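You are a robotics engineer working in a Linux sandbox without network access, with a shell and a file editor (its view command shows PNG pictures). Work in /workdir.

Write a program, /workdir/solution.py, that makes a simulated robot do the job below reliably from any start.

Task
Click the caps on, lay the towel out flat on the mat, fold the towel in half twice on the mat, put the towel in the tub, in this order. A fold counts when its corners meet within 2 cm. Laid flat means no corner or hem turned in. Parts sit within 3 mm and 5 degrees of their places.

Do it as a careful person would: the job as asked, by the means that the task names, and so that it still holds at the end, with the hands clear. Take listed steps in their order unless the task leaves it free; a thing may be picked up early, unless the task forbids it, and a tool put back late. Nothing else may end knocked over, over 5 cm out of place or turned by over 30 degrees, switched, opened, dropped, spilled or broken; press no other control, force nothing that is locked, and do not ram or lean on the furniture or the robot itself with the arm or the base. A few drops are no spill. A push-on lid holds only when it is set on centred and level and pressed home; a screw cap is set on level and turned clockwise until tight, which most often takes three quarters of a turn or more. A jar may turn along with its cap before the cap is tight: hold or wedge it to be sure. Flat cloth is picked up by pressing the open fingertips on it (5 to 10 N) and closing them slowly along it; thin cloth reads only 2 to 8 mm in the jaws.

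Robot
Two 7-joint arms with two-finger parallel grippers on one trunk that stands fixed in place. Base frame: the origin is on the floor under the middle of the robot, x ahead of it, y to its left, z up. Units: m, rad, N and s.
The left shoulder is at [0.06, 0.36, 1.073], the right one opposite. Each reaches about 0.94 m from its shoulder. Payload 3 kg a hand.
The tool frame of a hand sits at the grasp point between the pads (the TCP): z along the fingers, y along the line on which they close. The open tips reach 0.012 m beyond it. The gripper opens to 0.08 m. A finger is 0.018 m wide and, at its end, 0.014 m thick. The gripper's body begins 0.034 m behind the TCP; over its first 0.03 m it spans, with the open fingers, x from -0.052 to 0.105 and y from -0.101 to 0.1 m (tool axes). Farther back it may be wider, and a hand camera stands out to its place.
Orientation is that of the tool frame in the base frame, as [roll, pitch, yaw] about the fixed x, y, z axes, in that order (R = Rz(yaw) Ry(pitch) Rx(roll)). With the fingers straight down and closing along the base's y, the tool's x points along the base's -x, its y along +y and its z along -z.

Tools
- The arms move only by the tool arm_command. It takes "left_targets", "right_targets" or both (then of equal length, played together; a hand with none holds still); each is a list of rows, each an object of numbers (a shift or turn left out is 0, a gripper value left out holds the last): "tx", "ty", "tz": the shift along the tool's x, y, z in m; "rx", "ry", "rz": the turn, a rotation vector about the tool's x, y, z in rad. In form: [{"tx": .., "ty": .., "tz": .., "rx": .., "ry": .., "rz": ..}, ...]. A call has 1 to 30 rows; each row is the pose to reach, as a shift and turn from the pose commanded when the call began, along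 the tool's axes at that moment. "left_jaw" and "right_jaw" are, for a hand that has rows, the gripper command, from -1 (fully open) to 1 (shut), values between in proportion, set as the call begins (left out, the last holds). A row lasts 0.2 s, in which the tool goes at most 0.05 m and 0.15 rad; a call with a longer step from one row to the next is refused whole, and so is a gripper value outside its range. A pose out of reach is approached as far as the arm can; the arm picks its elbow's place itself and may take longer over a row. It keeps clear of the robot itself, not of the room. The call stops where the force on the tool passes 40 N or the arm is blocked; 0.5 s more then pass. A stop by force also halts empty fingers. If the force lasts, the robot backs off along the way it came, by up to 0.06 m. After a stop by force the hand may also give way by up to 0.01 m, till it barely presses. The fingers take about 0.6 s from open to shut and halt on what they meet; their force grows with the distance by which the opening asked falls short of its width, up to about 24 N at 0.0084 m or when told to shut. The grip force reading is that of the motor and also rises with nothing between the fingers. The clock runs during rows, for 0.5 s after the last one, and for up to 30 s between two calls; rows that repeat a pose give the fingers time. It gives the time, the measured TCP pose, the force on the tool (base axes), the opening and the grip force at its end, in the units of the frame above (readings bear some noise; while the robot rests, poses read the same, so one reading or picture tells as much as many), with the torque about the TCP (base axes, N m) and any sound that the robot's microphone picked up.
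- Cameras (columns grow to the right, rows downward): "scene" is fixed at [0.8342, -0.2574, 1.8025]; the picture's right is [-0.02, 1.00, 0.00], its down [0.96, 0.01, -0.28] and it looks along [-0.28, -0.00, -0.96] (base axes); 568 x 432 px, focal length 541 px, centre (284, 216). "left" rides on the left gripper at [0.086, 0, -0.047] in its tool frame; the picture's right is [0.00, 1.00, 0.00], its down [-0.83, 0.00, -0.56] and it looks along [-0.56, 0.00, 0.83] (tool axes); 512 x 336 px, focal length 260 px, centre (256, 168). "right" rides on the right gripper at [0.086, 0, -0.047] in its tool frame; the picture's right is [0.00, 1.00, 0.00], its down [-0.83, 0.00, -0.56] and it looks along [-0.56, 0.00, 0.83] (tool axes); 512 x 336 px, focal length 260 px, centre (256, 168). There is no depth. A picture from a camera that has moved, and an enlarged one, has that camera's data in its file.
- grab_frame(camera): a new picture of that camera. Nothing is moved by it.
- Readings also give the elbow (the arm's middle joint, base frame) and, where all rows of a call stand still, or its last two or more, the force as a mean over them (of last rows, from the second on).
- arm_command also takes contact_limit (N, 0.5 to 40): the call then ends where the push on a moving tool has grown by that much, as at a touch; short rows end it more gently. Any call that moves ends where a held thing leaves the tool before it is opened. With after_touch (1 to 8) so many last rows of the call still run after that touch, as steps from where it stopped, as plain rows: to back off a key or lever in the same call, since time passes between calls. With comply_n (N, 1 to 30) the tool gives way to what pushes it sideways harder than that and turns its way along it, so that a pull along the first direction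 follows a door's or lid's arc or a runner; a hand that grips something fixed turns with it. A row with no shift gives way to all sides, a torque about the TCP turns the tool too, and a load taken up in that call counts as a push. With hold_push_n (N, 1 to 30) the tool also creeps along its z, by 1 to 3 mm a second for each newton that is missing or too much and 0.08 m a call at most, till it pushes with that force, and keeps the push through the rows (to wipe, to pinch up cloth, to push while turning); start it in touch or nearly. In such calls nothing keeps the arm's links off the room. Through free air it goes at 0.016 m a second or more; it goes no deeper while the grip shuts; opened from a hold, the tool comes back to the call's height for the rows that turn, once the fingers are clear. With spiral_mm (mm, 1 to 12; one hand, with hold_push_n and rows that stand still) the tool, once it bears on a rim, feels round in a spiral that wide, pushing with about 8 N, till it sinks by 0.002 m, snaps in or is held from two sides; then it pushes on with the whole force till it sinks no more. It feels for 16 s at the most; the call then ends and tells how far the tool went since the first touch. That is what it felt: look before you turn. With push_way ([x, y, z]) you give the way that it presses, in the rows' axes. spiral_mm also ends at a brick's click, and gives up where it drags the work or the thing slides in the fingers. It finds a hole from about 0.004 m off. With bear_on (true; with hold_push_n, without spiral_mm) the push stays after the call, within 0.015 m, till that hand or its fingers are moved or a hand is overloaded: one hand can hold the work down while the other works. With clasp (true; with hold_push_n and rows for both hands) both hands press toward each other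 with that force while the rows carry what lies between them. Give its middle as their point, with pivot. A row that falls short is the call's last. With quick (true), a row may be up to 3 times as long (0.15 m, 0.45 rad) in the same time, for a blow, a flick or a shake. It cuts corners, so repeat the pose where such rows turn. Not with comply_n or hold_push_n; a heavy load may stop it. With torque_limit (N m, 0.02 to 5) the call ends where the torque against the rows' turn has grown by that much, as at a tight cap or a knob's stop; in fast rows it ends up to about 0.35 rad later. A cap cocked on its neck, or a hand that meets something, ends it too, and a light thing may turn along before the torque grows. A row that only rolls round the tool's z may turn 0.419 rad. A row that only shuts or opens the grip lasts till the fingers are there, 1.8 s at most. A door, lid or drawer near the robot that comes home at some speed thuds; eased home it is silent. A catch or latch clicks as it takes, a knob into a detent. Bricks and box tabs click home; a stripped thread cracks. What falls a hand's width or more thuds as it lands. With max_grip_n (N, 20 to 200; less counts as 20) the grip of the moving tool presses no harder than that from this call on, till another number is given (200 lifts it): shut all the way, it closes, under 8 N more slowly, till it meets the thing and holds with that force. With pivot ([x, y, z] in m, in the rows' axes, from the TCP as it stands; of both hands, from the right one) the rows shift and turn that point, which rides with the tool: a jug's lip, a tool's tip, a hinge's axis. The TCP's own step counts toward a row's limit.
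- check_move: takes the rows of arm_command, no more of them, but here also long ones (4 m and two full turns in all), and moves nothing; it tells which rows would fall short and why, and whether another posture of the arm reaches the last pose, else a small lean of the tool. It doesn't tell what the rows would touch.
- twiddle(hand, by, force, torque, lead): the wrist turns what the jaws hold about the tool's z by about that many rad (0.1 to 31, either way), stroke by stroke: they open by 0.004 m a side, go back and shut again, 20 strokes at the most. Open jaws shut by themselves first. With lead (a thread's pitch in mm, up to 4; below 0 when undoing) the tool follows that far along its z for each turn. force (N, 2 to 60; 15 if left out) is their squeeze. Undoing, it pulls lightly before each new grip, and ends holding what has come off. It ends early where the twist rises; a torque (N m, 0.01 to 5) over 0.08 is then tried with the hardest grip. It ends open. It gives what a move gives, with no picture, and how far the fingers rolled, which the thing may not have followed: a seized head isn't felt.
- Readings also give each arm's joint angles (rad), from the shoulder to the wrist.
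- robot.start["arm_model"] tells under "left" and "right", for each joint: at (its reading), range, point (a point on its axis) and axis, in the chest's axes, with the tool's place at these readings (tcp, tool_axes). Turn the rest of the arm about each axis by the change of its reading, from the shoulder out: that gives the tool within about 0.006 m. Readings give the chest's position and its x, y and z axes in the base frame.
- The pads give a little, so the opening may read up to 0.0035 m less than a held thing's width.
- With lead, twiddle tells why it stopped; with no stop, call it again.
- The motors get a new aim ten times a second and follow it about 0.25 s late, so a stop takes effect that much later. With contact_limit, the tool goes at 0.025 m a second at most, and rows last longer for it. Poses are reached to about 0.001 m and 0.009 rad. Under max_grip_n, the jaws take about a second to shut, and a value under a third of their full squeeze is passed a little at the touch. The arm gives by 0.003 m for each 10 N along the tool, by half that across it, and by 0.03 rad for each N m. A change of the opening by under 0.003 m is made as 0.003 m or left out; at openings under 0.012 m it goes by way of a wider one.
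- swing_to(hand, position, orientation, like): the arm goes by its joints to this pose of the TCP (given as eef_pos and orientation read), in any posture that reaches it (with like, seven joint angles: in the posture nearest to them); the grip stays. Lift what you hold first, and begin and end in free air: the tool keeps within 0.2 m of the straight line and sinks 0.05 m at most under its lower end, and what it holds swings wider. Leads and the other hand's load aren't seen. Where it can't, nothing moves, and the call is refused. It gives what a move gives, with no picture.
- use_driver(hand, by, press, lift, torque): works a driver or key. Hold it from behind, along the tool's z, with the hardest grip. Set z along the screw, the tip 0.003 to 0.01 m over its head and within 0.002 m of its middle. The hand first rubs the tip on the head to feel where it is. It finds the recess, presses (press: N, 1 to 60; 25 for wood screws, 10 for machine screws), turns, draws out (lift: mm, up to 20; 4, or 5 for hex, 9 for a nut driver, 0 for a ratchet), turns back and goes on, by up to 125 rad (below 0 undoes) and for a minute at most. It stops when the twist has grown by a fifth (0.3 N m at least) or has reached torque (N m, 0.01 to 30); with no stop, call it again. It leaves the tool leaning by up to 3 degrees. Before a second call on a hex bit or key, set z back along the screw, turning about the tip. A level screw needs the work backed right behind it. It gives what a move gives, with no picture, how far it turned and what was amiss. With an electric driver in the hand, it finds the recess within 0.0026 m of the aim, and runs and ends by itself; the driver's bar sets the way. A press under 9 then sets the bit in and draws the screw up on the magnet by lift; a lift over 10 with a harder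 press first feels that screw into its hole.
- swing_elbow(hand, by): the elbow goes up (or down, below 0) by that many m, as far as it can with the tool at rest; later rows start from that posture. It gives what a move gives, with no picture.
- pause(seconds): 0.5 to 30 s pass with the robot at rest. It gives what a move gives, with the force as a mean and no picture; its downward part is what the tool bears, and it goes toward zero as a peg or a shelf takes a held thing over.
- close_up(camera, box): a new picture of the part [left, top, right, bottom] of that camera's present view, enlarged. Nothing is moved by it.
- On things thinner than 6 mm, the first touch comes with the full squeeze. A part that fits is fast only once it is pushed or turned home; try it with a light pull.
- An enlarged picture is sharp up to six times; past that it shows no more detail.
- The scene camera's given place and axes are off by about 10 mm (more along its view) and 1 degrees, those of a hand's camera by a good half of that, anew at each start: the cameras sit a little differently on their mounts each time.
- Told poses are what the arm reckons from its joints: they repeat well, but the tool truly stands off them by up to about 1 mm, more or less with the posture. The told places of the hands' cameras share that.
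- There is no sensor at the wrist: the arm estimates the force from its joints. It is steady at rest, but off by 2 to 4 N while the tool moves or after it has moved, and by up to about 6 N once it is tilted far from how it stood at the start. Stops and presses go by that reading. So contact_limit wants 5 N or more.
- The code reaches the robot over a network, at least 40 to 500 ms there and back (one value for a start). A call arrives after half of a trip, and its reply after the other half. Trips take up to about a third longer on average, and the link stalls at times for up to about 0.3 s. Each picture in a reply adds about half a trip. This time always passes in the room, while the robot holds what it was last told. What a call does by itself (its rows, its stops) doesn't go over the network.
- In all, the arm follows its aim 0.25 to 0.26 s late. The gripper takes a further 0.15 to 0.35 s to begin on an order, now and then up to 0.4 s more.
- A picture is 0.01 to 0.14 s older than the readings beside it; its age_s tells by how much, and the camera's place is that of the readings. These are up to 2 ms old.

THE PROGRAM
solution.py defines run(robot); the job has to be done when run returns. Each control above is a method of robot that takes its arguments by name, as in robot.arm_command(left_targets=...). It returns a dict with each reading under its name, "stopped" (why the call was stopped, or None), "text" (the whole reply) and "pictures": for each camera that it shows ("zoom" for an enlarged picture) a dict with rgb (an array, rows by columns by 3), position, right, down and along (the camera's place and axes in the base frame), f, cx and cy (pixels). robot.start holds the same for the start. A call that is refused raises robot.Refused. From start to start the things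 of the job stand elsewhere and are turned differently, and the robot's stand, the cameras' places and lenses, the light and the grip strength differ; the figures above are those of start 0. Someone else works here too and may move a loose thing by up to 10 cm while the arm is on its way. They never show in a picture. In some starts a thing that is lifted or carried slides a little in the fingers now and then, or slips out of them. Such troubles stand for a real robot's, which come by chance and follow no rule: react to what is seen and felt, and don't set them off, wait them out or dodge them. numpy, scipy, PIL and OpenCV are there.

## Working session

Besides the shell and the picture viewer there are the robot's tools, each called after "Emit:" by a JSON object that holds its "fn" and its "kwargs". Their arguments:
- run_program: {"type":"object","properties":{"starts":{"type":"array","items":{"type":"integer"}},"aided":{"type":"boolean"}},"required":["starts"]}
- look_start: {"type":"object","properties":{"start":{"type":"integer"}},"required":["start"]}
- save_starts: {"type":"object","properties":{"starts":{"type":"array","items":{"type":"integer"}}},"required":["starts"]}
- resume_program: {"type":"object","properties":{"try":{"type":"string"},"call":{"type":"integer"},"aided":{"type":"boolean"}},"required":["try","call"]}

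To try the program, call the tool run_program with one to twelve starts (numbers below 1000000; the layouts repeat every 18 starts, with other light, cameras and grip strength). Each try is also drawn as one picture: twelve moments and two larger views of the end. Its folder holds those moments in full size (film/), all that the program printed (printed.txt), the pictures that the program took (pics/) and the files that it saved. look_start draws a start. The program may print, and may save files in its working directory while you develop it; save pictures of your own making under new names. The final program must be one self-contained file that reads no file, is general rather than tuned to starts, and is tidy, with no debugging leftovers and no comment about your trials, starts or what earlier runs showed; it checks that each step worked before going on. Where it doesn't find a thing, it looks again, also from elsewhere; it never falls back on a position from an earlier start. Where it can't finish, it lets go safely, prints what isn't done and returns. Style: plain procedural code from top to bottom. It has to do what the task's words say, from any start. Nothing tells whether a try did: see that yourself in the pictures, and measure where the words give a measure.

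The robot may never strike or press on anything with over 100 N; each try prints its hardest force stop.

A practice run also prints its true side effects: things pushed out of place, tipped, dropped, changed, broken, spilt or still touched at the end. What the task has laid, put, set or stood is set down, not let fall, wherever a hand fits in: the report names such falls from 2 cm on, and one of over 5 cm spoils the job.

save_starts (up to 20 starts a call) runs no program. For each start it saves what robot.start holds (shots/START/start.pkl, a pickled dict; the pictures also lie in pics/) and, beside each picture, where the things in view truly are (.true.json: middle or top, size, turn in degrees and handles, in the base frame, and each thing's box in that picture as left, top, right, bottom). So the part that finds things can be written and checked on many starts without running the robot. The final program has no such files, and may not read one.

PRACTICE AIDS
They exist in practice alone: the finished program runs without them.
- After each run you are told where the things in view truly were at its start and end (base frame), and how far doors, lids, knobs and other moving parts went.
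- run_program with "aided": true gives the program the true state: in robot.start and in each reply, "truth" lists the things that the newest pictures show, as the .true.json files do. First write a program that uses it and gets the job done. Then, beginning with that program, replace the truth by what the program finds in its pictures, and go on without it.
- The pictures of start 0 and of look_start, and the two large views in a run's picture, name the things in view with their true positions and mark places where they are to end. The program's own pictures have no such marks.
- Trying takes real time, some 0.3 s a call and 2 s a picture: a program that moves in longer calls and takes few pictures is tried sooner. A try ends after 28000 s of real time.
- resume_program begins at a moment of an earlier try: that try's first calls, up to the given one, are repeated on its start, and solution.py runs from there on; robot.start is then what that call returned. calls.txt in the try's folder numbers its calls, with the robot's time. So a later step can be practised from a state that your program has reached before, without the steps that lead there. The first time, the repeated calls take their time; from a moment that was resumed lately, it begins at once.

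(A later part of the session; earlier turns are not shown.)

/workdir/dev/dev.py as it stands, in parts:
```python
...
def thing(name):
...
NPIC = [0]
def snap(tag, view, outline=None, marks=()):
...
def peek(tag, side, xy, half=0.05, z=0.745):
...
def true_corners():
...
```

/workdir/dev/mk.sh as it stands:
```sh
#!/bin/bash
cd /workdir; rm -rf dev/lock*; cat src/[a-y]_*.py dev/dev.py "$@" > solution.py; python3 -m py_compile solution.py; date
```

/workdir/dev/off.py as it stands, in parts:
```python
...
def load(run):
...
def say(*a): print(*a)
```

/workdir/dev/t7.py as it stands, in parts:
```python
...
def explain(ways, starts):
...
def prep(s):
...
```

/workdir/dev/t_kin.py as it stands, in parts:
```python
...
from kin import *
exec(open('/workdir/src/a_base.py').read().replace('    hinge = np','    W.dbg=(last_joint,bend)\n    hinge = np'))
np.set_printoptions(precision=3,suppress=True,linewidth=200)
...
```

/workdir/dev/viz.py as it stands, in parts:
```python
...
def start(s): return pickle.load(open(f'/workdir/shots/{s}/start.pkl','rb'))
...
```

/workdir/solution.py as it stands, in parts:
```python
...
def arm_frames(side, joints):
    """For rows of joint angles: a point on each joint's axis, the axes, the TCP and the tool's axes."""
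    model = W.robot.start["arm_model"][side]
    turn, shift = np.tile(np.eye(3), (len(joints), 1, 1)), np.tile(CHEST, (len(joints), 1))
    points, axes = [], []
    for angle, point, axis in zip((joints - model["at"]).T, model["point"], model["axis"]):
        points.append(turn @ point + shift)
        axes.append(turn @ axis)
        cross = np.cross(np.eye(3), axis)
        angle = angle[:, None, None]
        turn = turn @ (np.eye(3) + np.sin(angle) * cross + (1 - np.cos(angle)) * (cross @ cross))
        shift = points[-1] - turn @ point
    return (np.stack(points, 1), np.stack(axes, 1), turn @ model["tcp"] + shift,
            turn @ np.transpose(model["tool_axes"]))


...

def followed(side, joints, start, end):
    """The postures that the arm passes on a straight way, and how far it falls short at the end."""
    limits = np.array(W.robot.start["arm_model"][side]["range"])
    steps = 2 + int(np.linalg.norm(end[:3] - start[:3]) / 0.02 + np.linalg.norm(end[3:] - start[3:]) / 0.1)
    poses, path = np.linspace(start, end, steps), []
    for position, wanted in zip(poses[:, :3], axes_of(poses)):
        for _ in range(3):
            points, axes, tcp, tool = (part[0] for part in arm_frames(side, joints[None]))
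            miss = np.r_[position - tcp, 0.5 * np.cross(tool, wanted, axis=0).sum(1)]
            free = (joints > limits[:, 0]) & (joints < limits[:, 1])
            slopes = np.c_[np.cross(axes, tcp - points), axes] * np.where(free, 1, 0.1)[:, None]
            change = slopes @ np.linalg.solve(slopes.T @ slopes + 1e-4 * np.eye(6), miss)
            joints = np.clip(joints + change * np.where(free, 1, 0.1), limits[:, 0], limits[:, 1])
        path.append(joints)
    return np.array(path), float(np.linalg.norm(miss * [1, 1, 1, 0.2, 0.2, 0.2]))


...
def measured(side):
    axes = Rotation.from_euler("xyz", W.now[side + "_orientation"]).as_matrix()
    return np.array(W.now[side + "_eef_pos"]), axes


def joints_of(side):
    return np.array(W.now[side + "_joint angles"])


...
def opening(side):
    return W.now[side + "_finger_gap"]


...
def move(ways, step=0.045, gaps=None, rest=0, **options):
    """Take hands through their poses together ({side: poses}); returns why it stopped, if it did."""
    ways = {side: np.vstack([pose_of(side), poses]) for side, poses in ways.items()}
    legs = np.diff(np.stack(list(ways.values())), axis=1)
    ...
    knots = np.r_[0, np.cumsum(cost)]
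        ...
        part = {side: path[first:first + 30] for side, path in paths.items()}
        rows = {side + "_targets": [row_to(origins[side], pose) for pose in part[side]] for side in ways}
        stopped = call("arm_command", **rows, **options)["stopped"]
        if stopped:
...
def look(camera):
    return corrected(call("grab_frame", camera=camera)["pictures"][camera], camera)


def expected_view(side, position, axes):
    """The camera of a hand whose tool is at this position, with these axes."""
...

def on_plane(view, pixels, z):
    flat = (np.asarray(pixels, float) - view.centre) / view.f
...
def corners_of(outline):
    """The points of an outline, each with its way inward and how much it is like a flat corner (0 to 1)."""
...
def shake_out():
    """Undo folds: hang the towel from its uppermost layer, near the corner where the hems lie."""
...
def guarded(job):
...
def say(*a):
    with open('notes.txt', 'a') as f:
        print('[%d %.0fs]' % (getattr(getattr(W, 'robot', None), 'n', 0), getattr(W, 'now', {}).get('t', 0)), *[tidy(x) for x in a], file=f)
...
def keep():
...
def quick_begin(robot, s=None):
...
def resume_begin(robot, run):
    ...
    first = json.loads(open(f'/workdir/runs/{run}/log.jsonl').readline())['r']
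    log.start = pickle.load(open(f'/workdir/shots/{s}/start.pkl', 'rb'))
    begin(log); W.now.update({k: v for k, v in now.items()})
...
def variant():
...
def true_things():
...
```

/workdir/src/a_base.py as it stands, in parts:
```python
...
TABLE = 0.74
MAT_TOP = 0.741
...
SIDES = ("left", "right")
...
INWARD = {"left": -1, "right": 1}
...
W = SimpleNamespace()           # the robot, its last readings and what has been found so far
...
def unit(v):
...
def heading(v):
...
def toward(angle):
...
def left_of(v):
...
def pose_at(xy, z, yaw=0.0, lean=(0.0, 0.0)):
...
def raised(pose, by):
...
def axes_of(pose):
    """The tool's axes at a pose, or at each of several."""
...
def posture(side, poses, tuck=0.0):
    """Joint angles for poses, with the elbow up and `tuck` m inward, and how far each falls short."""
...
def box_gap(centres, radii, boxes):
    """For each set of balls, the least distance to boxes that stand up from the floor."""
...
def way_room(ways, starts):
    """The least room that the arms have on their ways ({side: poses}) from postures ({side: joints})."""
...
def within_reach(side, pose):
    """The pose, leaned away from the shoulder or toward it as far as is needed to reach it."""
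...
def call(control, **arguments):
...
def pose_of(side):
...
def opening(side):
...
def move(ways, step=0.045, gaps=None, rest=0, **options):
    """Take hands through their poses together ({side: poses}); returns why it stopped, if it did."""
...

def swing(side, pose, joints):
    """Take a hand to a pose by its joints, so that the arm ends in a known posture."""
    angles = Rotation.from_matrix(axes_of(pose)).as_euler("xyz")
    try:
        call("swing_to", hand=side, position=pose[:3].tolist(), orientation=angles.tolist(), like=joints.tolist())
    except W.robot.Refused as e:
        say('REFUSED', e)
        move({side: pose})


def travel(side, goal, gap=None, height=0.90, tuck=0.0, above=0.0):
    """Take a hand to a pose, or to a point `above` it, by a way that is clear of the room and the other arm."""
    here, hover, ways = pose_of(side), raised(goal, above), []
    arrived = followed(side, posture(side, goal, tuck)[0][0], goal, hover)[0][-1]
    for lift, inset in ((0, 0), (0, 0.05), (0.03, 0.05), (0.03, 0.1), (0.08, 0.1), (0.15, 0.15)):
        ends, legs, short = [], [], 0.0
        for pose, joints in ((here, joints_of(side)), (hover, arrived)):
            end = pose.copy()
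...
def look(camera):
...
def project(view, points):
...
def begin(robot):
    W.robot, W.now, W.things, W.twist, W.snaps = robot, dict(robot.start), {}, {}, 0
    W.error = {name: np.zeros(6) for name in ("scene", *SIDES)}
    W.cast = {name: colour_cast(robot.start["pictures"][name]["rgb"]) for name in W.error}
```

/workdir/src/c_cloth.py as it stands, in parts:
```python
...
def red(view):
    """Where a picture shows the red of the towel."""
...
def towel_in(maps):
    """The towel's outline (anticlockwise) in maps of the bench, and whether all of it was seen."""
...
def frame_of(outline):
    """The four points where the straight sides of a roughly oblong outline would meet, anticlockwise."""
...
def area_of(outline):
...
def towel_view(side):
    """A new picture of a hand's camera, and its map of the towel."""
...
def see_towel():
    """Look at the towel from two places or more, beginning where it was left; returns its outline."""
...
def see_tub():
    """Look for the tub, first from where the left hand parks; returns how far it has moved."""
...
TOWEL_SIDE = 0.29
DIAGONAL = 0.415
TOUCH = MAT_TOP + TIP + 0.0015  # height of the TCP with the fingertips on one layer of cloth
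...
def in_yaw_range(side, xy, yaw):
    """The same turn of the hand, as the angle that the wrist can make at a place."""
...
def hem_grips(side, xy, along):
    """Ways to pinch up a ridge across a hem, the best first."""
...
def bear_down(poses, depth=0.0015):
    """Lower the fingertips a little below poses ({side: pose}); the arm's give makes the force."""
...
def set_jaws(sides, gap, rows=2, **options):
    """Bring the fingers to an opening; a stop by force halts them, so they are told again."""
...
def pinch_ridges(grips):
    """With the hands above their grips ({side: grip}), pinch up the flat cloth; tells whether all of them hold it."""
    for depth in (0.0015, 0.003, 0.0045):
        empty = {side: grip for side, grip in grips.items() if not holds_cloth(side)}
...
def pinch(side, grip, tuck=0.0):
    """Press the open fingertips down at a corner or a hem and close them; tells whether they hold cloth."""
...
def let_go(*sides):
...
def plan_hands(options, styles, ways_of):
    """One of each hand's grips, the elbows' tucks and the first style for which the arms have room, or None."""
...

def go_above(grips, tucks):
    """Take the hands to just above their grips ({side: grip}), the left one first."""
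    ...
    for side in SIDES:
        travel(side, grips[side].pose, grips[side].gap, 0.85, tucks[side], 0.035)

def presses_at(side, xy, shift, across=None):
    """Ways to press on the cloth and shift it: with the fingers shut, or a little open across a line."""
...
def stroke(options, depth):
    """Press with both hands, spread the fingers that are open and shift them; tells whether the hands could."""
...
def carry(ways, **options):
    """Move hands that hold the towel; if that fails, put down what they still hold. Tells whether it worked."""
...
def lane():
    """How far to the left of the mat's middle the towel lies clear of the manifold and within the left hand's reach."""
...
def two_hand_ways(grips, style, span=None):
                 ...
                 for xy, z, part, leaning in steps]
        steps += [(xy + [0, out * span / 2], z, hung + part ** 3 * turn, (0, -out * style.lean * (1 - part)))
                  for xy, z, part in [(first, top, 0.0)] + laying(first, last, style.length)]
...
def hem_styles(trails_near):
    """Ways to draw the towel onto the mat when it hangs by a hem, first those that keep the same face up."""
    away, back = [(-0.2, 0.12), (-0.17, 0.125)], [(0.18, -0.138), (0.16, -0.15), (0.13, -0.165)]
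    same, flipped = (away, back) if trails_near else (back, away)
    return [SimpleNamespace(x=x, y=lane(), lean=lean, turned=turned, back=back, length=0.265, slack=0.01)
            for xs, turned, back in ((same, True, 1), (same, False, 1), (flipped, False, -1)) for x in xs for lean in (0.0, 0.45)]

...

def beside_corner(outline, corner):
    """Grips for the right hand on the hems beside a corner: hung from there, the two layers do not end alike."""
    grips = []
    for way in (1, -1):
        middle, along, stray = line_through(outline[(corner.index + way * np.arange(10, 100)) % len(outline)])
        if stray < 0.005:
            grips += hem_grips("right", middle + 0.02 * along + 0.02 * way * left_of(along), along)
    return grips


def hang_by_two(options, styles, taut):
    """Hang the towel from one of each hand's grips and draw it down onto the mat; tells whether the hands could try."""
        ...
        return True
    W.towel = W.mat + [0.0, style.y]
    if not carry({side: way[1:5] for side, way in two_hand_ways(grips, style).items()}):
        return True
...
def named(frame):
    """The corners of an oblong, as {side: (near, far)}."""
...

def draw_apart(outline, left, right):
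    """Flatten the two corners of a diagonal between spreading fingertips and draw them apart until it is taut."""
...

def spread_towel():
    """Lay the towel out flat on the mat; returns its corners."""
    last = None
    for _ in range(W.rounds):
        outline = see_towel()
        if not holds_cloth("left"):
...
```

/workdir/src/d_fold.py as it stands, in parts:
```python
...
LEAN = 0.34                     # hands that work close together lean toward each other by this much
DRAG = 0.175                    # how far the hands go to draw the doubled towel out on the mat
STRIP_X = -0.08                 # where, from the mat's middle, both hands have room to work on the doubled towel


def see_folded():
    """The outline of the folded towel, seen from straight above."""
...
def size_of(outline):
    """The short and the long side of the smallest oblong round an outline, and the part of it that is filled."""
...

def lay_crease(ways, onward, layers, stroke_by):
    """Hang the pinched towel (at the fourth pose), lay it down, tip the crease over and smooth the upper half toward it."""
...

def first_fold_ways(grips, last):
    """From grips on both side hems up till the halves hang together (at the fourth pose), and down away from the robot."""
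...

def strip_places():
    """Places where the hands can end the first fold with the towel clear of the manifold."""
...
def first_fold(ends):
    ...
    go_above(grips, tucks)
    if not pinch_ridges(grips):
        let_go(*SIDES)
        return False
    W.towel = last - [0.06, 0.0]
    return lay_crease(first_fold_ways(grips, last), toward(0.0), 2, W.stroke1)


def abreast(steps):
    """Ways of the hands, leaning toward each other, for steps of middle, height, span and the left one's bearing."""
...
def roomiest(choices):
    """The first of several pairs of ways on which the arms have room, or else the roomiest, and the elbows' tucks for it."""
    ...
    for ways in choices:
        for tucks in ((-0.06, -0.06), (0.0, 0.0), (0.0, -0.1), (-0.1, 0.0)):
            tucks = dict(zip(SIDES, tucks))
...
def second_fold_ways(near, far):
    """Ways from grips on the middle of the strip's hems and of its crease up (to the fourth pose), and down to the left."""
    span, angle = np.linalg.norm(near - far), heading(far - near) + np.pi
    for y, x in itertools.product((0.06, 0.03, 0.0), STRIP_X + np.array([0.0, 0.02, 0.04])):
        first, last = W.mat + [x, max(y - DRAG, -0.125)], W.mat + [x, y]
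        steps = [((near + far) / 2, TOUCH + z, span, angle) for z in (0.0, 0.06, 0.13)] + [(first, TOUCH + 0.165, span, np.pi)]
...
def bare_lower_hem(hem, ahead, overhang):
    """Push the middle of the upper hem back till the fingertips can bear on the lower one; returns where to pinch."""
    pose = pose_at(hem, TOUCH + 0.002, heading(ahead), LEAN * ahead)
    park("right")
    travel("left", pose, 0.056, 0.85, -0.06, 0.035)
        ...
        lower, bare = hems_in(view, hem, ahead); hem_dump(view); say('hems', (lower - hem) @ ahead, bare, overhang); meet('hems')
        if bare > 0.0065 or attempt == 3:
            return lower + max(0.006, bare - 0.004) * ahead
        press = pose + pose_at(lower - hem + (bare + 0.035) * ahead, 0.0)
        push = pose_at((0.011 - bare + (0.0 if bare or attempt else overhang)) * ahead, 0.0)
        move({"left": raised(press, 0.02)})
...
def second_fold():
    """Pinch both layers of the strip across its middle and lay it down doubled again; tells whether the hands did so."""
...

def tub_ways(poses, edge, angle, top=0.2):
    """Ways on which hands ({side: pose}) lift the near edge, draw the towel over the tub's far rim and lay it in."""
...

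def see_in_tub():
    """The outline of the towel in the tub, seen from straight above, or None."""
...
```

```bash
cd /workdir && python3 - <<'E'
def sub(s, a, b):
    assert s.count(a) == 1, (s.count(a), a)
    return s.replace(a, b)
def between(s, a, b, new):
    i = s.index(a); j = s.index(b, i) if b else len(s)
    return s[:i] + new + s[j:]

s = open('src/a_base.py').read()
s = between(s, 'def swing(', 'def travel(', '''def swing(side, pose, joints):
    """Take a hand to a pose by its joints, so that the arm ends in a known posture; if need be, a little further out first."""
    for out in (0.0, 0.04, 0.08):
        aim = within_reach(side, pose + pose_at((out, 0.0), 0.0)) if out else pose
        angles = Rotation.from_matrix(axes_of(aim)).as_euler("xyz")
        try:
            call("swing_to", hand=side, position=aim[:3].tolist(), orientation=angles.tolist(), like=joints.tolist())
        except W.robot.Refused as e:
            say('REFUSED', out, e)
            continue
        if not out:
            return
        break
    move({side: pose})


''')
s = sub(s, '    W.error = {name', '    W.leading = 0\n    W.error = {name')
open('src/a_base.py', 'w').write(s)

s = open('src/c_cloth.py').read()
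s = sub(s, 'for depth in (0.0015, 0.003, 0.0045):', 'for depth in (0.0025, 0.0035, 0.0045):')
s = sub(s, '''def go_above(grips, tucks):''', '''def go_above(grips, tucks, above=0.035):''')
s = sub(s, '''grips[side].gap, 0.85, tucks[side], 0.035)''', '''grips[side].gap, 0.85, tucks[side], above)''')
s = sub(s, '''        steps += [(xy + [0, out * span / 2], z, hung''', '''        steps += [(xy + [0, out * (span - style.turned * (0.019 - 0.012 * part ** 3)) / 2], z, hung''')
s = sub(s, '''away, back = [(-0.2, 0.12), (-0.17, 0.125)], [(0.18, -0.138), (0.16, -0.15), (0.13, -0.165)]''',
        '''away, back = [(-0.19, 0.13), (-0.2, 0.12), (-0.17, 0.125)], [(0.165, -0.155), (0.18, -0.138), (0.13, -0.165)]''')
s = sub(s, '''for xs, turned, back in ((same, True, 1), (same, False, 1), (flipped, False, -1))''', '''for xs, turned, back in ((same, True, 1), (flipped, False, -1))''')
s = between(s, 'def beside_corner(', 'def hang_by_two(', '''def beside_corner(outline, corner):
    """Grips for the right hand on the far hem beside a corner: hung from there, the upper layer ends in a free corner."""
    along = unit(corner.inward - left_of(corner.inward))
    for reach, inset in itertools.product((0.075, 0.065, 0.055), (0.02, 0.026)):
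        xy = corner.xy + reach * along + inset * left_of(along)
        if min(cv2.pointPolygonTest(np.float32(outline), tuple(xy + way * 0.032 * along), True) for way in (-1, 1)) > 0.007:
            return hem_grips("right", xy, along)
    return []


''')
s = sub(s, '''    W.towel = W.mat + [0.0, style.y]
''', '''    W.towel, W.leading = W.mat + [0.0, style.y], int(style.x[1] > 0)
''')
s = between(s, 'def draw_apart(', 'def spread_towel(', '''def draw_apart(outline, left, right, inward):
    """Flatten the two corners of a diagonal between spreading fingertips and draw them apart until it is taut.

    A corner whose tip might turn under is drawn inward by its entry in `inward`, and the other one the further out.
    """
    line, options = unit(left - right), {}
    slack = max(DIAGONAL - np.linalg.norm(left - right), 0.0) / 2 + 0.002
    centring = np.clip((W.mat + [-0.01, lane()] - (left + right) / 2) @ line, -slack, slack)
    if max(inward):
        centring = (slack + max(inward)) * (1 if inward[1] > inward[0] else -1)
    for side, corner, out in (("left", left, line), ("right", right, -line)):
        tip, shift = outline[np.argmin(np.linalg.norm(outline - corner - 0.03 * out, axis=1))], centring * line + slack * out
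        options[side] = presses_at(side, tip - 0.036 * out, shift, line) + presses_at(side, tip - 0.05 * out, shift)
    return stroke(options, 0.0015)


def flatness(outline):
    """An outline's corners and area, and how far its sides, corners and hems are from those of the flat towel."""
    ends = named(frame_of(outline))
    frame = np.stack([ends[side] for side in SIDES])
    sides = np.concatenate([np.linalg.norm(np.diff(frame, axis=axis), axis=-1).ravel() for axis in (0, 1)])
    ring = np.float32(frame.reshape(4, 2)[[0, 1, 3, 2]])
    say('SEEN %.3f' % (area_of(outline) / TOWEL_SIDE ** 2), (sides * 1000).round(), (np.linalg.norm(outline - frame[:, :, None], axis=-1).min(-1).ravel() * 1000).round(), 'bow %.1f' % (1000 * max(abs(cv2.pointPolygonTest(ring, point, True)) for point in outline[::4].tolist())))
    return SimpleNamespace(frame=frame, cover=area_of(outline) / TOWEL_SIDE ** 2, sides=abs(sides - TOWEL_SIDE - 0.003).max(),
                           corners=np.linalg.norm(outline - frame[:, :, None], axis=-1).min(-1),
                           hems=max(abs(cv2.pointPolygonTest(ring, point, True)) for point in outline[::4].tolist()))


def smooth_out(outline):
    """Draw the diagonals of a spread towel taut in turn while that helps; returns its outline and whether it lies flat."""
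    covers, k = [], None
    while True:
        seen = flatness(outline)
        frame, covers = seen.frame, covers + [seen.cover]
        if seen.cover < 0.9 or seen.sides > 0.04 or seen.corners.max() > 0.02 or abs(frame - W.mat).max() > 0.195:
            return outline, False
        snap('flat', W.view, outline, frame.reshape(-1, 2))
        if len(covers) > 2 and seen.cover > 0.99 and seen.sides < 0.011 and seen.corners.max() < 0.008 and seen.hems < 0.01:
            if abs(frame - W.mat).max() < 0.182:
                return outline, True
        inward = np.where(seen.corners > 0.008, seen.corners + 0.006, 0.0)
        if len(covers) < 3:
            inward[:, W.leading] = np.maximum(inward[:, W.leading], 0.007)
        k = int(np.argmin(np.linalg.norm(frame[0] - frame[1, ::-1], axis=1))) if k is None else 1 - k
        stalled = len(covers) > 6 or (len(covers) > 4 and covers[-1] < covers[-3] + 0.012)
        if stalled or not draw_apart(outline, frame[0, k], frame[1, 1 - k], (inward[0, k], inward[1, 1 - k])):
            return outline, False
        outline = see_towel()


''')
s = sub(s, '''    for _ in range(W.rounds):
''', '''    while W.now["t"] < W.patience:
''')
open('src/c_cloth.py', 'w').write(s)

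s = open('src/d_fold.py').read()
s = between(s, 'def lay_crease(', 'def first_fold_ways(', '''def lay_crease(ways, onward, layers, strokes):
    """Hang the pinched towel (at the fourth pose), lay it down, tip the crease over and smooth the upper half toward it."""
    if not (carry({side: way[1:4] for side, way in ways.items()}, step=0.025, rest=2) and not meet('hung')
            and carry({side: way[4:] for side, way in ways.items()}, step=0.02)):
        return False
    meet('laid')
    set_jaws(SIDES, 0.03, max_grip_n=200)
    ends = {side: way[-1] for side, way in ways.items()}
    move({side: end + [pose_at(0.035 * onward, 0.0), pose_at(0.035 * onward, 0.02), pose_at(-0.03 * onward, 0.02)]
          for side, end in ends.items()}, step=0.015)
    meet('tipped')
    presses = {side: end + pose_at(-0.03 * onward, 0.0015 * (layers - 1) - 0.008) for side, end in ends.items() if strokes[side]}
    if presses:
        bear_down(presses, 0.001)
        move({side: press + pose_at(strokes[side] * onward, -0.001) for side, press in presses.items()}, step=0.004)
    move({side: raised(end, 0.06) for side, end in {**ends, **{side: pose_of(side) for side in presses}}.items()}, step=0.02)
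    return True


''')
s = between(s, 'def strip_places(', 'def abreast(', '''def strip_x():
    """Where both hands have room to work on the middle of the doubled towel."""
    return max(W.mat[0] - 0.08, 0.46)


def strip_places():
    """Places where the hands can end the first fold with the towel clear of the manifold and within the left hand's reach."""
    middle, yaw, boxes = W.things["manifold"]
    turn = Rotation.from_rotvec([0, 0, yaw]).as_matrix()
    for spare, x, y in itertools.product((0.004, -0.02), strip_x() + np.array([0.06, 0.08, 0.1]),
                                         np.clip(W.mat[1] + [0.0, 0.016, 0.028], -0.33, W.mat[1] + 0.028)):
        edge = np.linspace([x - DRAG, y - 0.146, TABLE], [x + 0.02, y - 0.146, TABLE], 20) - [*middle, 0]
        if box_gap(edge @ turn, np.zeros(20), boxes) > spare:
            yield np.array([x, y])


def centre_on_hem(side, grip):
    """Shift a grip along its closing line to the towel's middle, as the camera of the hand above it sees that."""
    view, along, reach = look(side), left_of(toward(grip.pose[3])), np.arange(-0.17, 0.17, 0.0005)
    pixels = project(view, np.c_[grip.pose[:2] + np.outer(reach, along), np.full(len(reach), MAT_TOP + 0.001)])
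    cloth = reach[cv2.remap(np.float32(red(view)), np.float32(pixels[None]), None, cv2.INTER_LINEAR)[0] > 0.5]
    say('chord', side[0], len(cloth) and ((cloth[-1] - cloth[0]) * 1000, (cloth[-1] + cloth[0]) * 500 * np.sign(along[0])))
    if len(cloth) and 0.28 < cloth[-1] - cloth[0] < 0.305:
        grip.pose[:2] += ((cloth[0] + cloth[-1]) / 2 - 0.001 * np.sign(along[0])) * along
    true_offset(side, grip)


def first_fold(ends):
    """Lift the towel by the middle of its side hems and lay it down doubled; tells whether the hands did so."""
    options = {side: hem_grips(side, (near + far) / 2 + 0.02 * INWARD[side] * left_of(along), along)
               for side, (near, far) in ends.items() for along in [unit(far - near)]}
    plan = plan_hands(options, strip_places(), first_fold_ways)
    say('fold plan', [len(o) for o in options.values()], plan and ([g.pose[3:] for g in plan[0].values()], plan[1]['right'], plan[2] - W.mat))
    if plan is None:
        return False
    grips, tucks, last = plan
    go_above(grips, tucks, 0.12)
    for side, grip in grips.items():
        centre_on_hem(side, grip)
    if not pinch_ridges(grips):
        let_go(*SIDES)
        return False
    W.towel = last - [0.06, 0.0]
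    strokes = {side: 0.018 if opening(side) > 0.008 else W.stroke1 for side in SIDES}
    return lay_crease(first_fold_ways(grips, last), toward(0.0), 2, strokes)


''')
s = sub(s, '''STRIP_X = -0.08                 # where, from the mat's middle, both hands have room to work on the doubled towel
''', '')
s = sub(s, '''((-0.06, -0.06), (0.0, 0.0), (0.0, -0.1), (-0.1, 0.0)):''', '''((-0.06, -0.06), (-0.1, 0.0), (0.0, 0.0), (0.0, -0.1)):''')
s = sub(s, '''itertools.product((0.06, 0.03, 0.0), STRIP_X + np.array([0.0, 0.02, 0.04])):
        first, last = W.mat + [x, max(y - DRAG, -0.125)], W.mat + [x, y]''', '''itertools.product((0.06, 0.03, 0.0), strip_x() + np.array([0.0, 0.02, 0.04])):
        first, last = np.array([[x, W.mat[1] + max(y - DRAG, -0.125)], [x, W.mat[1] + y]])''')
s = sub(s, '''    pose = pose_at(hem, TOUCH + 0.002, heading(ahead), LEAN * ahead)
''', '''    pose = within_reach("left", pose_at(hem, TOUCH + 0.002, heading(ahead), LEAN * ahead))
''')
s = sub(s, '''        if bare > 0.0065 or attempt == 3:
            return lower + max(0.006, bare - 0.004) * ahead''', '''        if bare > 0.0075 or attempt == 3:
            return lower + max(0.008, bare - 0.003) * ahead''')
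s = sub(s, '''(0.011 - bare + ''', '''(0.0115 - bare + ''')
s = sub(s, '''    if not pinch_ridges(grips):
        let_go(*SIDES)
        return False
    W.towel = (ways["left"][-1, :2] + ways["right"][-1, :2]) / 2 - [0.0, 0.06]
    return lay_crease(ways, toward(np.pi / 2), 4, W.stroke2)''', '''    true_offset2(grips)
    if not pinch_ridges(grips):
        let_go(*SIDES)
        return False
    W.towel = (ways["left"][-1, :2] + ways["right"][-1, :2]) / 2 - [0.0, 0.06]
    return lay_crease(ways, toward(np.pi / 2), 4, dict.fromkeys(SIDES, W.stroke2))''')
s = between(s, 'def tub_ways(', 'def see_in_tub', '''def tub_ways(poses, angle):
    """Ways on which hands ({side: pose}) lift the near edge, draw the towel over the tub's far rim and lay it in."""
    tub, yaw, _ = W.things["tub"]
    edge = poses["left"][:2] - W.dgrip[0] * toward(angle) - 0.07 * left_of(toward(angle))
    steps = [(edge + by * toward(angle), up, 0.0) for by, up in ((0.0, 0.0), (0.015, 0.05), (0.06, 0.13), (0.09, 0.2))]
    steps += [(tub + x * toward(yaw), up, yaw - angle) for x, up in ((W.tubway[0][0], 0.2), *W.tubway)]
    return {side: np.array([within_reach(side, pose_at(xy + spin @ (pose[:2] - edge), pose[2] + up, pose[3] + turn, spin @ pose[4:]))
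                            for xy, up, turn in steps for spin in [np.array([toward(turn), left_of(toward(turn))]).T]])
            for side, pose in poses.items()}


def packet_poses(left, right, leans):
    """Poses for pinching across the four corners and on the crease at the other end of the near edge."""
    along = unit(left - right)
    inward = unit(along - left_of(along))
    places = {"left": (left - W.dgrip[0] * left_of(along) - (0.005 + W.shrink) * along, -along, 0.003), "right": (right + W.bite * inward, inward, 0.0)}
    return {side: pose_at(xy, TOUCH + rise + 0.005 * lean, in_yaw_range(side, xy, heading(way)), lean * way)
            for (side, (xy, way, rise)), lean in zip(places.items(), leans)}


def put_in_tub(outline):
    """Take the folded towel by both ends of its near edge and lay it into the tub; tells whether the hands did so."""
    ends = named(frame_of(outline))
    left, right = ends["left"][0], ends["right"][0]
    along, angle = unit(left - right), heading(left - right) - np.pi / 2
    see_tub()
    ways, tucks = roomiest(tub_ways(packet_poses(left, right, leans), angle) for leans in W.leans)
    corner = SimpleNamespace(xy=right, inward=toward(angle + np.pi / 4))
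    grips = {"left": SimpleNamespace(pose=ways["left"][0], gap=W.dgrip[1]),
             "right": SimpleNamespace(pose=ways["right"][0], gap=0.08, across=True, corner=corner)}
    if not pinch("right", grips["right"], tucks["right"]):
        return False
    meet('A'); peek('A', 'right', right + 0.03, 0.06)
    travel("left", grips["left"].pose, grips["left"].gap, 0.86, tucks["left"], 0.05)
    outline, _ = towel_in([towel_view("left")]); snap('D', W.view, outline, [grips["left"].pose[:2]])
    if outline is not None:
        offsets = outline - grips["left"].pose[:2]
        shift = np.max(offsets[abs(offsets @ left_of(along)) < 0.015] @ along, initial=-0.02) - 0.005
        grips["left"].pose[:2] += shift * along; say('shift', shift)
    if not pinch_ridges({"left": grips["left"]}):
        let_go(*SIDES)
        return False
    meet('D')
    ways = tub_ways({side: grip.pose for side, grip in grips.items()}, angle)
    if not carry({side: way[1:5] for side, way in ways.items()}, step=0.025, rest=2):
        return False
    meet('over'); shot('over')
    W.towel = W.things["tub"][0]
    if not carry({side: way[5:] for side, way in ways.items()}, step=0.015):
        return False
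    meet('in'); shot('in')
    set_jaws(SIDES, 0.028, max_grip_n=200)
    move({side: raised(pose_of(side), 0.09) for side in SIDES}, step=0.015)
    return True


''')
open('src/d_fold.py', 'w').write(s)
E
cat > dev/zm.py <<'E'
def meet(tag):
    if not thing('towel'): return say(tag, 'unseen')
    C = true_corners()
    say(tag, 'MAX%d' % max(1000 * np.linalg.norm(a - b) for a, b in itertools.combinations(C, 2)), ' '.join('%d,%d,%d' % tuple(c) for c in np.round((C - [*W.mat, TABLE]) * 1000)))
def hem_dump(v):
    NPIC[0] += 1; cv2.imwrite('s%02d_hem.jpg' % NPIC[0], v.rgb[..., ::-1]); pickle.dump(v, open('hem%d.pkl' % NPIC[0], 'wb'))
def dump(tag, outline):
    pickle.dump((outline, true_corners() if thing('towel') else None, W.view), open('%s%d.pkl' % (tag, NPIC[0]), 'wb'))
def shot(tag, cams=('left', 'right')):
    NPIC[0] += 1
    cv2.imwrite('s%02d_%s.jpg' % (NPIC[0], tag), np.hstack([look(c).rgb[..., ::-1] for c in cams]))
def true_offset(side, grip):
    if not thing('towel'): return
    C = true_corners()[:, :2]; C = C[np.argsort(C[:, 1] * INWARD[side])[:2]]; C = C[np.argsort(C[:, 0])]
    say('offset', side[0], '%.1f' % (1000 * (grip.pose[:2] - C.mean(0)) @ unit(C[1] - C[0])), 'len %.1f' % (1000 * np.linalg.norm(C[1] - C[0])))
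def true_offset2(grips):
    if not thing('towel'): return
    C = true_corners()[:, :2]; C = C[np.argsort(C[:, 1])]; a, b = C[:2].mean(0), C[2:].mean(0)
    say('offset2', *['%.1f' % (1000 * (g.pose[:2] - (a + b) / 2) @ unit(b - a)) for g in grips.values()])
def tubparams():
    W.tubway = ((0.115, 0.145), (0.06, 0.115), (0.0, 0.075), (-0.045, 0.045), (-0.078, 0.018))
    W.dgrip = (0.03, 0.04); W.bite = 0.024; W.shrink = 0.005
    W.leans = ((0.34, 0.0), (0.25, 0.0), (0.34, 0.15), (0.25, 0.15))
def packet(tag, side='right'):
    outline = see_folded() if side == 'right' else see_in_tub()
    dump(tag, outline); v = peek(tag, side, W.towel, 0.1); pickle.dump(v, open('%sz%d.pkl' % (tag, NPIC[0]), 'wb')); say(tag, size_of(outline)); meet(tag)
    return outline
E
cat > dev/t31.py <<'E'
exec(open("/workdir/dev/t7.py").read().rsplit("if __"+"name__",1)[0])
exec(open('/workdir/dev/zm.py').read()); tubparams()
for s in [int(a) for a in sys.argv[1:]]:
    prep(s); last=next(strip_places()); print('==',s,W.mat,(last-W.mat).round(3))
    ends={side: W.mat+[[-0.155,lane()-INWARD[side]*0.147],[0.139,lane()-INWARD[side]*0.147]] for side in SIDES}
    options = {side: hem_grips(side, (near + far) / 2 + 0.02 * INWARD[side] * left_of(along), along) for side, (near, far) in ends.items() for along in [unit(far - near)]}
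    plan = plan_hands(options, strip_places(), first_fold_ways); print('  fold1',plan and ([g.pose[3:].round(2).tolist() for g in plan[0].values()], plan[1]['right'], plan[2] - W.mat))
    if plan: last=plan[2]
    ways,tucks=roomiest(second_fold_ways(last+[-0.115,0],last+[0.025,0])); print('  fold2',tucks,(ways['left'][-1,:2]-W.mat).round(3),'maxlean',np.abs(ways['left'][:,5]).round(2))
    c=(ways['left'][-1,:2]+ways['right'][-1,:2])/2
    L,R=c+[-0.075,0.033],c+[-0.075,-0.12]
    ways,tucks=roomiest(tub_ways(packet_poses(L,R,leans),0.0) for leans in W.leans); print('  tub',tucks,ways['left'][0,4:].round(2),ways['right'][0,4:].round(2))
    st={side: posture(side, way[0],tucks[side])[0][0] for side, way in ways.items()}
    if way_room(ways,st)<0.002: explain(ways,st)
E
cat dev/off.py | head -20; python3 dev/t31.py 0 1 2 4 5 7 8 9 10 15 17
```

```text
# offline harness: load the sources into one namespace
import glob, json, pickle, sys
import numpy as np
from PIL import Image
src = ''.join(open(f).read() for f in sorted(glob.glob('/workdir/src/[a-y]_*.py')))
exec(compile(src, 'src', 'exec'), globals())
np.set_printoptions(precision=4, suppress=True, linewidth=200)
def pic(path):
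    d = json.load(open(path[:-4] + '.json'))
    d = {k: (np.array(v) if isinstance(v, list) else v) for k, v in d.items()}
    d['rgb'] = np.array(Image.open(path).convert('RGB'))
    return d
def load(run):
    vars(W).update(pickle.load(open(f'/workdir/runs/{run}/state.pkl', 'rb')))
def logs(run):
    return [json.loads(l) for l in open(f'/workdir/runs/{run}/log.jsonl')]
def say(*a): print(*a)
== 0 [ 0.64  -0.255] [-0.02  0.  ]
  fold1 ([[-1.57, -0.0, 0.1], [1.57, 0.0, 0.0]], 0.0, array([-0.02,  0.  ]))
room 1 0.012
  fold2 {'left': -0.06, 'right': -0.06} [-0.15  0.06] maxlean [0.   0.   0.   0.09 0.09 0.   0.   0.   0.  ]
room 1 0.005572420524984065
  tub {'left': -0.06, 'right': -0.06} [ 0.   -0.34] [0. 0.]
== 1 [ 0.54  -0.155] [-0.02  0.  ]
  fold1 ([[-1.57, 0.0, 0.1], [1.57, 0.0, 0.0]], 0.0, array([-0.02,  0.  ]))
room 1 0.012
  fold2 {'left': -0.06, 'right': -0.06} [-0.15  0.06] maxlean [0. 0. 0. 0. 0. 0. 0. 0. 0.]
room 10 0.0038892846656985672
  tub {'left': -0.1, 'right': 0.0} [ 0.   -0.34] [0.11 0.11]
== 2 [ 0.54  -0.155] [-0.02  0.  ]
  fold1 ([[-1.57, -0.0, 0.1], [1.57, 0.0, 0.0]], 0.0, array([-0.02 ,  0.016]))
room 1 0.012
  fold2 {'left': -0.06, 'right': -0.06} [-0.15  0.06] maxlean [0. 0. 0. 0. 0. 0. 0. 0. 0.]
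NO ROOM 0.00026513233204653736
  tub {'left': -0.1, 'right': 0.0} [ 0.   -0.34] [0.11 0.11]
    left  []
    right  [(0.0, 'manifold', 30, 1), (0.004, 'tub', 64, 54)]
    between 0.008 54
== 4 [ 0.49  -0.405] [0.03  0.028]
  fold1 ([[-1.57, -0.0, 0.1], [1.57, -0.0, 0.0]], 0.0, array([0.03 , 0.028]))
NO ROOM -0.0381005875532114
  fold2 {'left': 0.0, 'right': 0.0} [-0.1   0.06] maxlean [0.   0.   0.   0.8  1.08 0.32 0.09 0.   0.  ]
NO ROOM 5.188789374052649e-05
  tub {'left': -0.06, 'right': -0.06} [ 0.   -0.34] [0. 0.]
    left  []
    right  [(0.006, 'tub', 64, 54)]
    between 0.0 18
== 5 [ 0.54  -0.255] [-0.02  0.  ]
  fold1 ([[-1.57, -0.0, 0.1], [1.57, 0.0, -0.1]], 0.0, array([-0.02,  0.  ]))
room 1 0.012
  fold2 {'left': -0.06, 'right': -0.06} [-0.15  0.06] maxlean [0. 0. 0. 0. 0. 0. 0. 0. 0.]
room 2 0.0055722917531926385
  tub {'left': -0.1, 'right': 0.0} [ 0.   -0.34] [0. 0.]
== 7 [ 0.64  -0.205] [-0.02  0.  ]
  fold1 ([[-1.57, -0.0, 0.1], [1.57, 0.0, 0.0]], 0.0, array([-0.02,  0.  ]))
room 1 0.010211521250655317
  fold2 {'left': -0.06, 'right': -0.06} [-0.15  0.06] maxlean [0. 0. 0. 0. 0. 0. 0. 0. 0.]
room 2 0.005572570966984712
  tub {'left': -0.1, 'right': 0.0} [ 0.   -0.34] [0. 0.]
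== 8 [ 0.49  -0.305] [0.03 0.  ]
  fold1 ([[-1.57, -0.0, 0.1], [1.57, -0.0, -0.1]], 0.0, array([0.03, 0.  ]))
room 1 0.012
  fold2 {'left': -0.06, 'right': -0.06} [-0.1   0.06] maxlean [0.   0.   0.   0.14 0.14 0.   0.   0.   0.  ]
room 2 0.005572555799867821
  tub {'left': -0.1, 'right': 0.0} [ 0.   -0.34] [0. 0.]
== 9 [ 0.59  -0.205] [-0.02  0.  ]
  fold1 ([[-1.57, -0.0, 0.1], [1.57, -0.0, 0.0]], 0.0, array([-0.02,  0.  ]))
room 1 0.012
  fold2 {'left': -0.06, 'right': -0.06} [-0.15  0.06] maxlean [0. 0. 0. 0. 0. 0. 0. 0. 0.]
room 2 0.005572645117453029
  tub {'left': -0.1, 'right': 0.0} [ 0.   -0.34] [0. 0.]
== 10 [ 0.64  -0.305] [-0.02  0.  ]
  fold1 ([[-1.57, -0.0, 0.1], [-1.57, 0.0, -0.0]], 0.0, array([-0.02,  0.  ]))
room 1 0.012
  fold2 {'left': -0.06, 'right': -0.06} [-0.15  0.06] maxlean [0.   0.   0.   0.31 0.31 0.   0.   0.   0.  ]
room 1 0.005572425244682251
  tub {'left': -0.06, 'right': -0.06} [ 0.   -0.34] [0. 0.]
== 15 [ 0.54  -0.355] [-0.02   0.025]
  fold1 ([[-1.57, -0.0, 0.1], [1.57, -0.0, -0.1]], 0.0, array([-0.02 ,  0.025]))
room 1 0.012
  fold2 {'left': -0.06, 'right': -0.06} [-0.15  0.06] maxlean [0.   0.   0.   0.37 0.42 0.05 0.   0.   0.  ]
room 1 0.004292813175075849
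  tub {'left': -0.06, 'right': -0.06} [ 0.   -0.34] [0. 0.]
== 17 [ 0.64  -0.155] [-0.02  0.  ]
  fold1 ([[-1.57, 0.0, 0.1], [1.57, 0.0, 0.0]], 0.0, array([-0.02,  0.  ]))
room 1 0.012
  fold2 {'left': -0.06, 'right': -0.06} [-0.15  0.06] maxlean [0. 0. 0. 0. 0. 0. 0. 0. 0.]
room 2 0.004433265628828731
  tub {'left': -0.1, 'right': 0.0} [ 0.   -0.34] [0. 0.]
```

```bash
cd /workdir && python3 - <<'E'
def sub(s, a, b):
    assert s.count(a) == 1, (s.count(a), a)
    return s.replace(a, b)
s = open('src/d_fold.py').read()
s = sub(s, '''    for y, x in itertools.product((0.06, 0.03, 0.0), strip_x() + np.array([0.0, 0.02, 0.04])):
        first, last = np.array([[x, W.mat[1] + max(y - DRAG, -0.125)], [x, W.mat[1] + y]])''',
'''    for x, ys in itertools.product(strip_x() + np.array([0.0, -0.03, 0.03]), ((-0.115, 0.06), (-0.095, 0.07), (-0.075, 0.078))):
        first, last = (np.array([x, W.mat[1] + y]) for y in ys)''')
open('src/d_fold.py', 'w').write(s)
E
python3 dev/t31.py 4 6 13 16 12
cat > dev/w3.py <<'E'
def job():
    see_tub()
    while True:
        ends = spread_towel(); keep()
        if first_fold(ends) and second_fold():
            outline = packet('FOLD2'); keep()
            if size_of(outline)[1] < 0.18 and put_in_tub(outline):
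                packet('TUB', 'left')
            else: say('FAILED')
        else: say('FAILED')
        if W.now['t'] > 400: return
        shake_out()
TUBWAYS = [((0.115, 0.145), (0.06, 0.115), (0.0, 0.075), (-0.045, 0.045), (-0.078, 0.018)),
           ((0.115, 0.13), (0.06, 0.095), (0.0, 0.055), (-0.045, 0.03), (-0.078, 0.018)),
           ((0.06, 0.15), (0.02, 0.10), (-0.02, 0.055), (-0.06, 0.025), (-0.078, 0.018))]
def params(v):
    tubparams(); W.v = v; W.patience = 540; W.wide = 0.16
    W.stroke1 = (0.0, 0.004)[v % 2]; W.stroke2 = (0.0, 0.004)[v // 2 % 2]; W.tubway = TUBWAYS[v % 3]; W.bite = (0.022, 0.028)[v // 4 % 2]
def run(robot):
    v = variant()
    quick_begin(robot); true_things()
    W.towel = W.mat + [0.12, 0.33]; params(v)
    say('v', v, W.stroke1, W.stroke2, v % 3, W.bite)
    guarded(job)
E
bash dev/mk.sh dev/zm.py dev/w3.py; python3 -m pyflakes solution.py 2>/dev/null | head
```

```text
== 4 [ 0.49  -0.405] [0.03  0.028]
  fold1 ([[-1.57, -0.0, 0.1], [1.57, -0.0, 0.0]], 0.0, array([0.03 , 0.028]))
room 5 0.012
  fold2 {'left': -0.06, 'right': -0.06} [-0.1   0.07] maxlean [0.   0.   0.   0.65 0.7  0.23 0.   0.   0.  ]
room 1 0.002254541235180596
  tub {'left': -0.06, 'right': -0.06} [ 0.   -0.34] [0. 0.]
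== 6 [ 0.49  -0.405] [0.03  0.028]
  fold1 ([[-1.57, -0.0, 0.1], [1.57, -0.0, 0.0]], 0.0, array([0.03 , 0.028]))
room 5 0.012
  fold2 {'left': -0.06, 'right': -0.06} [-0.1   0.07] maxlean [0.   0.   0.   0.65 0.7  0.23 0.   0.   0.  ]
room 1 0.0022615796583277115
  tub {'left': -0.06, 'right': -0.06} [ 0.   -0.34] [0. 0.]
== 13 [ 0.54  -0.155] [-0.02  0.  ]
  fold1 ([[-1.57, 0.0, 0.1], [1.57, 0.0, 0.0]], 0.0, array([-0.02,  0.  ]))
room 1 0.012
  fold2 {'left': -0.06, 'right': -0.06} [-0.15  0.06] maxlean [0. 0. 0. 0. 0. 0. 0. 0. 0.]
room 10 0.0038893355322037783
  tub {'left': -0.1, 'right': 0.0} [ 0.   -0.34] [0.11 0.11]
== 16 [ 0.54  -0.155] [-0.02  0.  ]
  fold1 ([[-1.57, 0.0, 0.1], [1.57, 0.0, 0.0]], 0.0, array([-0.02,  0.  ]))
room 1 0.012
  fold2 {'left': -0.06, 'right': -0.06} [-0.15  0.06] maxlean [0. 0. 0. 0. 0. 0. 0. 0. 0.]
room 10 0.0038894607279912966
  tub {'left': -0.1, 'right': 0.0} [ 0.   -0.34] [0.11 0.11]
== 12 [ 0.64  -0.255] [-0.02   0.016]
  fold1 ([[-1.57, 0.0, 0.1], [1.57, 0.0, 0.0]], 0.0, array([-0.02 ,  0.016]))
room 1 0.012
  fold2 {'left': -0.06, 'right': -0.06} [-0.15  0.06] maxlean [0.   0.   0.   0.09 0.09 0.   0.   0.   0.  ]
room 1 0.005572498585540405
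  tub {'left': -0.06, 'right': -0.06} [ 0.   -0.34] [0. 0.]
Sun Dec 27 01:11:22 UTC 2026
```

```bash
cd /workdir && cat > dev/fake.py <<'E'
# kinematic stand-in for the robot, to catch coding errors
import sys, os, pickle, numpy as np, cv2
from scipy.spatial.transform import Rotation as Rot
class Fake:
    class Refused(Exception): pass
    def __init__(self, G, s):
        self.G = G; self.start = pickle.load(open(f'/workdir/shots/{s}/start.pkl', 'rb')); self.now = {k: v for k, v in self.start.items() if k not in ('pictures', 'arm_model', 'truth')}
        self.poly = None; self.hook = lambda *a: None
    def pose(self, side): return np.array(self.now[side + '_eef_pos']), Rot.from_euler('xyz', self.now[side + '_orientation']).as_matrix()
    def put(self, side, p, R, like=None):
        old = self.G['pose_of'](side)
        self.now[side + '_eef_pos'], self.now[side + '_orientation'] = list(p), list(Rot.from_matrix(R).as_euler('xyz'))
        if like is None:
            self.G['W'].now.update(self.now); like = self.G['followed'](side, np.array(self.now[side + '_joint angles']), old, self.G['pose_of'](side))[0][-1]
        self.now[side + '_joint angles'] = list(like)
    def reply(self, dt, **kw):
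        self.now['t'] += dt; return {**self.now, 'stopped': None, 'heard': '', 'pictures': {}, **kw}
    def arm_command(self, **kw):
        n = 0
        for side in ('left', 'right'):
            rows = kw.get(side + '_targets')
            if not rows: continue
            n = len(rows); assert n <= 30
            V = np.array([[r.get(k, 0) for k in ('tx', 'ty', 'tz', 'rx', 'ry', 'rz')] for r in [{}] + rows])
            assert np.linalg.norm(np.diff(V[:, :3], axis=0), axis=1).max() < 0.0501, V
            assert (Rot.from_rotvec(V[:-1, 3:]).inv() * Rot.from_rotvec(V[1:, 3:])).magnitude().max() < 0.15
            p, R = self.pose(side); q = p + R @ V[-1, :3]; q[2] = max(q[2], 0.754)
            self.put(side, q, R @ Rot.from_rotvec(V[-1, 3:]).as_matrix())
            if side + '_jaw' in kw:
                g = (1 - kw[side + '_jaw']) * 0.04; self.now[side + '_finger_gap'] = g if g > 0 else 0.0035 * (q[2] < 0.765)
        self.hook(self, kw)
        return self.reply(0.5 + 0.2 * n)
    def swing_to(self, hand, position, orientation, like):
        self.put(hand, position, Rot.from_euler('xyz', orientation).as_matrix(), like); return self.reply(3)
    def picture(self, camera, box=None):
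        G = self.G; W = G['W']; v = G['expected_view'](camera, *self.pose(camera)); f, c, size = v.f, v.centre + 0.5, (512, 336)
        if box: k = 512 / (box[2] - box[0]); f, c, size = f * k, (c - box[:2]) * k, (512, int(k * (box[3] - box[1])))
        v.f, v.centre = f, c - 0.5
        px = np.stack(np.meshgrid(np.arange(size[0]), np.arange(size[1])), -1)
        P = G['on_plane'](v, px, 0.742) - W.mat; im = np.full((*px.shape[:2], 3), 150, np.uint8)
        im[abs(P).max(-1) < 0.18] = (70, 130, 90)
        T = G['on_plane'](v, px, 0.79) - W.mat
        im[(abs(P - [-0.1, 0.325]).max(-1) < 0.1) | (abs(T - [-0.1, 0.325]).max(-1) < 0.1)] = (60, 100, 190)
        if self.poly is not None:
            ins = np.ones(px.shape[:2], bool); Q = np.array(self.poly)
            for a, b in zip(Q, np.roll(Q, -1, 0)): ins &= (P - a) @ G['left_of'](b - a) > 0
            im[ins] = (200, 80, 70)
        e = W.error[camera]; axes = v.axes @ cv2.Rodrigues(np.array(e[:3], float))[0].T
        return dict(rgb=im, position=v.eye - axes @ e[3:], right=axes[:, 0], down=axes[:, 1], along=axes[:, 2], f=f, cx=c[0], cy=c[1])
    def grab_frame(self, camera): return self.reply(0.4, pictures={camera: self.picture(camera)})
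    def close_up(self, camera, box): return self.reply(0.4, pictures={'zoom': self.picture(camera, np.array(box).tolist())})
def box(x0, x1, y0, y1): return np.array([[x0, y0], [x1, y0], [x1, y1], [x0, y1]])
E
cat > dev/dry.py <<'E'
import os, sys, shutil, time
sys.path.insert(0, '/workdir/dev'); from fake import *
shutil.rmtree('/tmp/dry', ignore_errors=True); os.makedirs('/tmp/dry'); os.chdir('/tmp/dry')
exec(open('/workdir/solution.py').read())
s = int(sys.argv[1]); R = Fake(globals(), s); quick_begin(R, s); true_things(); params(int(sys.argv[2])); W.towel = W.mat.copy(); W.patience = 1e9
t0 = time.time()
see_tub()
R.poly = box(-0.16, 0.133, -0.147, 0.147); ends = spread_towel()
old = lay_crease
def lay_crease(ways, onward, *a):
    ok = old(ways, onward, *a); c = (ways['left'][-1, :2] + ways['right'][-1, :2]) / 2 - W.mat
    R.poly = (box(-0.12, 0.03, -0.147, 0.147) if onward[0] > 0.5 else box(-0.075, 0.075, -0.12, 0.03)) + c; return ok
print(first_fold(ends), second_fold())
outline = packet('FOLD2'); print(put_in_tub(outline)); R.poly = box(-0.175, -0.025, 0.25, 0.4); packet('TUB', 'left'); shake_out()
R.poly = np.array([[-0.14, -0.05], [0.0, -0.02], [0.12, 0.27], [-0.11, 0.1]]); o = see_towel(); print(len(beside_corner(o, min(corners_of(o), key=lambda c: c.xy.sum()))))
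print(open('notes.txt').read(), time.time() - t0)
E
python3 dev/dry.py 6 1 2>&1 | cut -c1-150 | tail -70
```

```text
Traceback (most recent call last):
  File "/workdir/dev/dry.py", line 13, in <module>
    print(first_fold(ends), second_fold())
          ~~~~~~~~~~^^^^^^
  File "<string>", line 1492, in first_fold
  File "/workdir/dev/dry.py", line 11, in lay_crease
    ok = old(ways, onward, *a); c = (ways['left'][-1, :2] + ways['right'][-1, :2]) / 2 - W.mat
                                     ~~~~~~~~~~~~^^^^^^^^
TypeError: list indices must be integers or slices, not tuple
```

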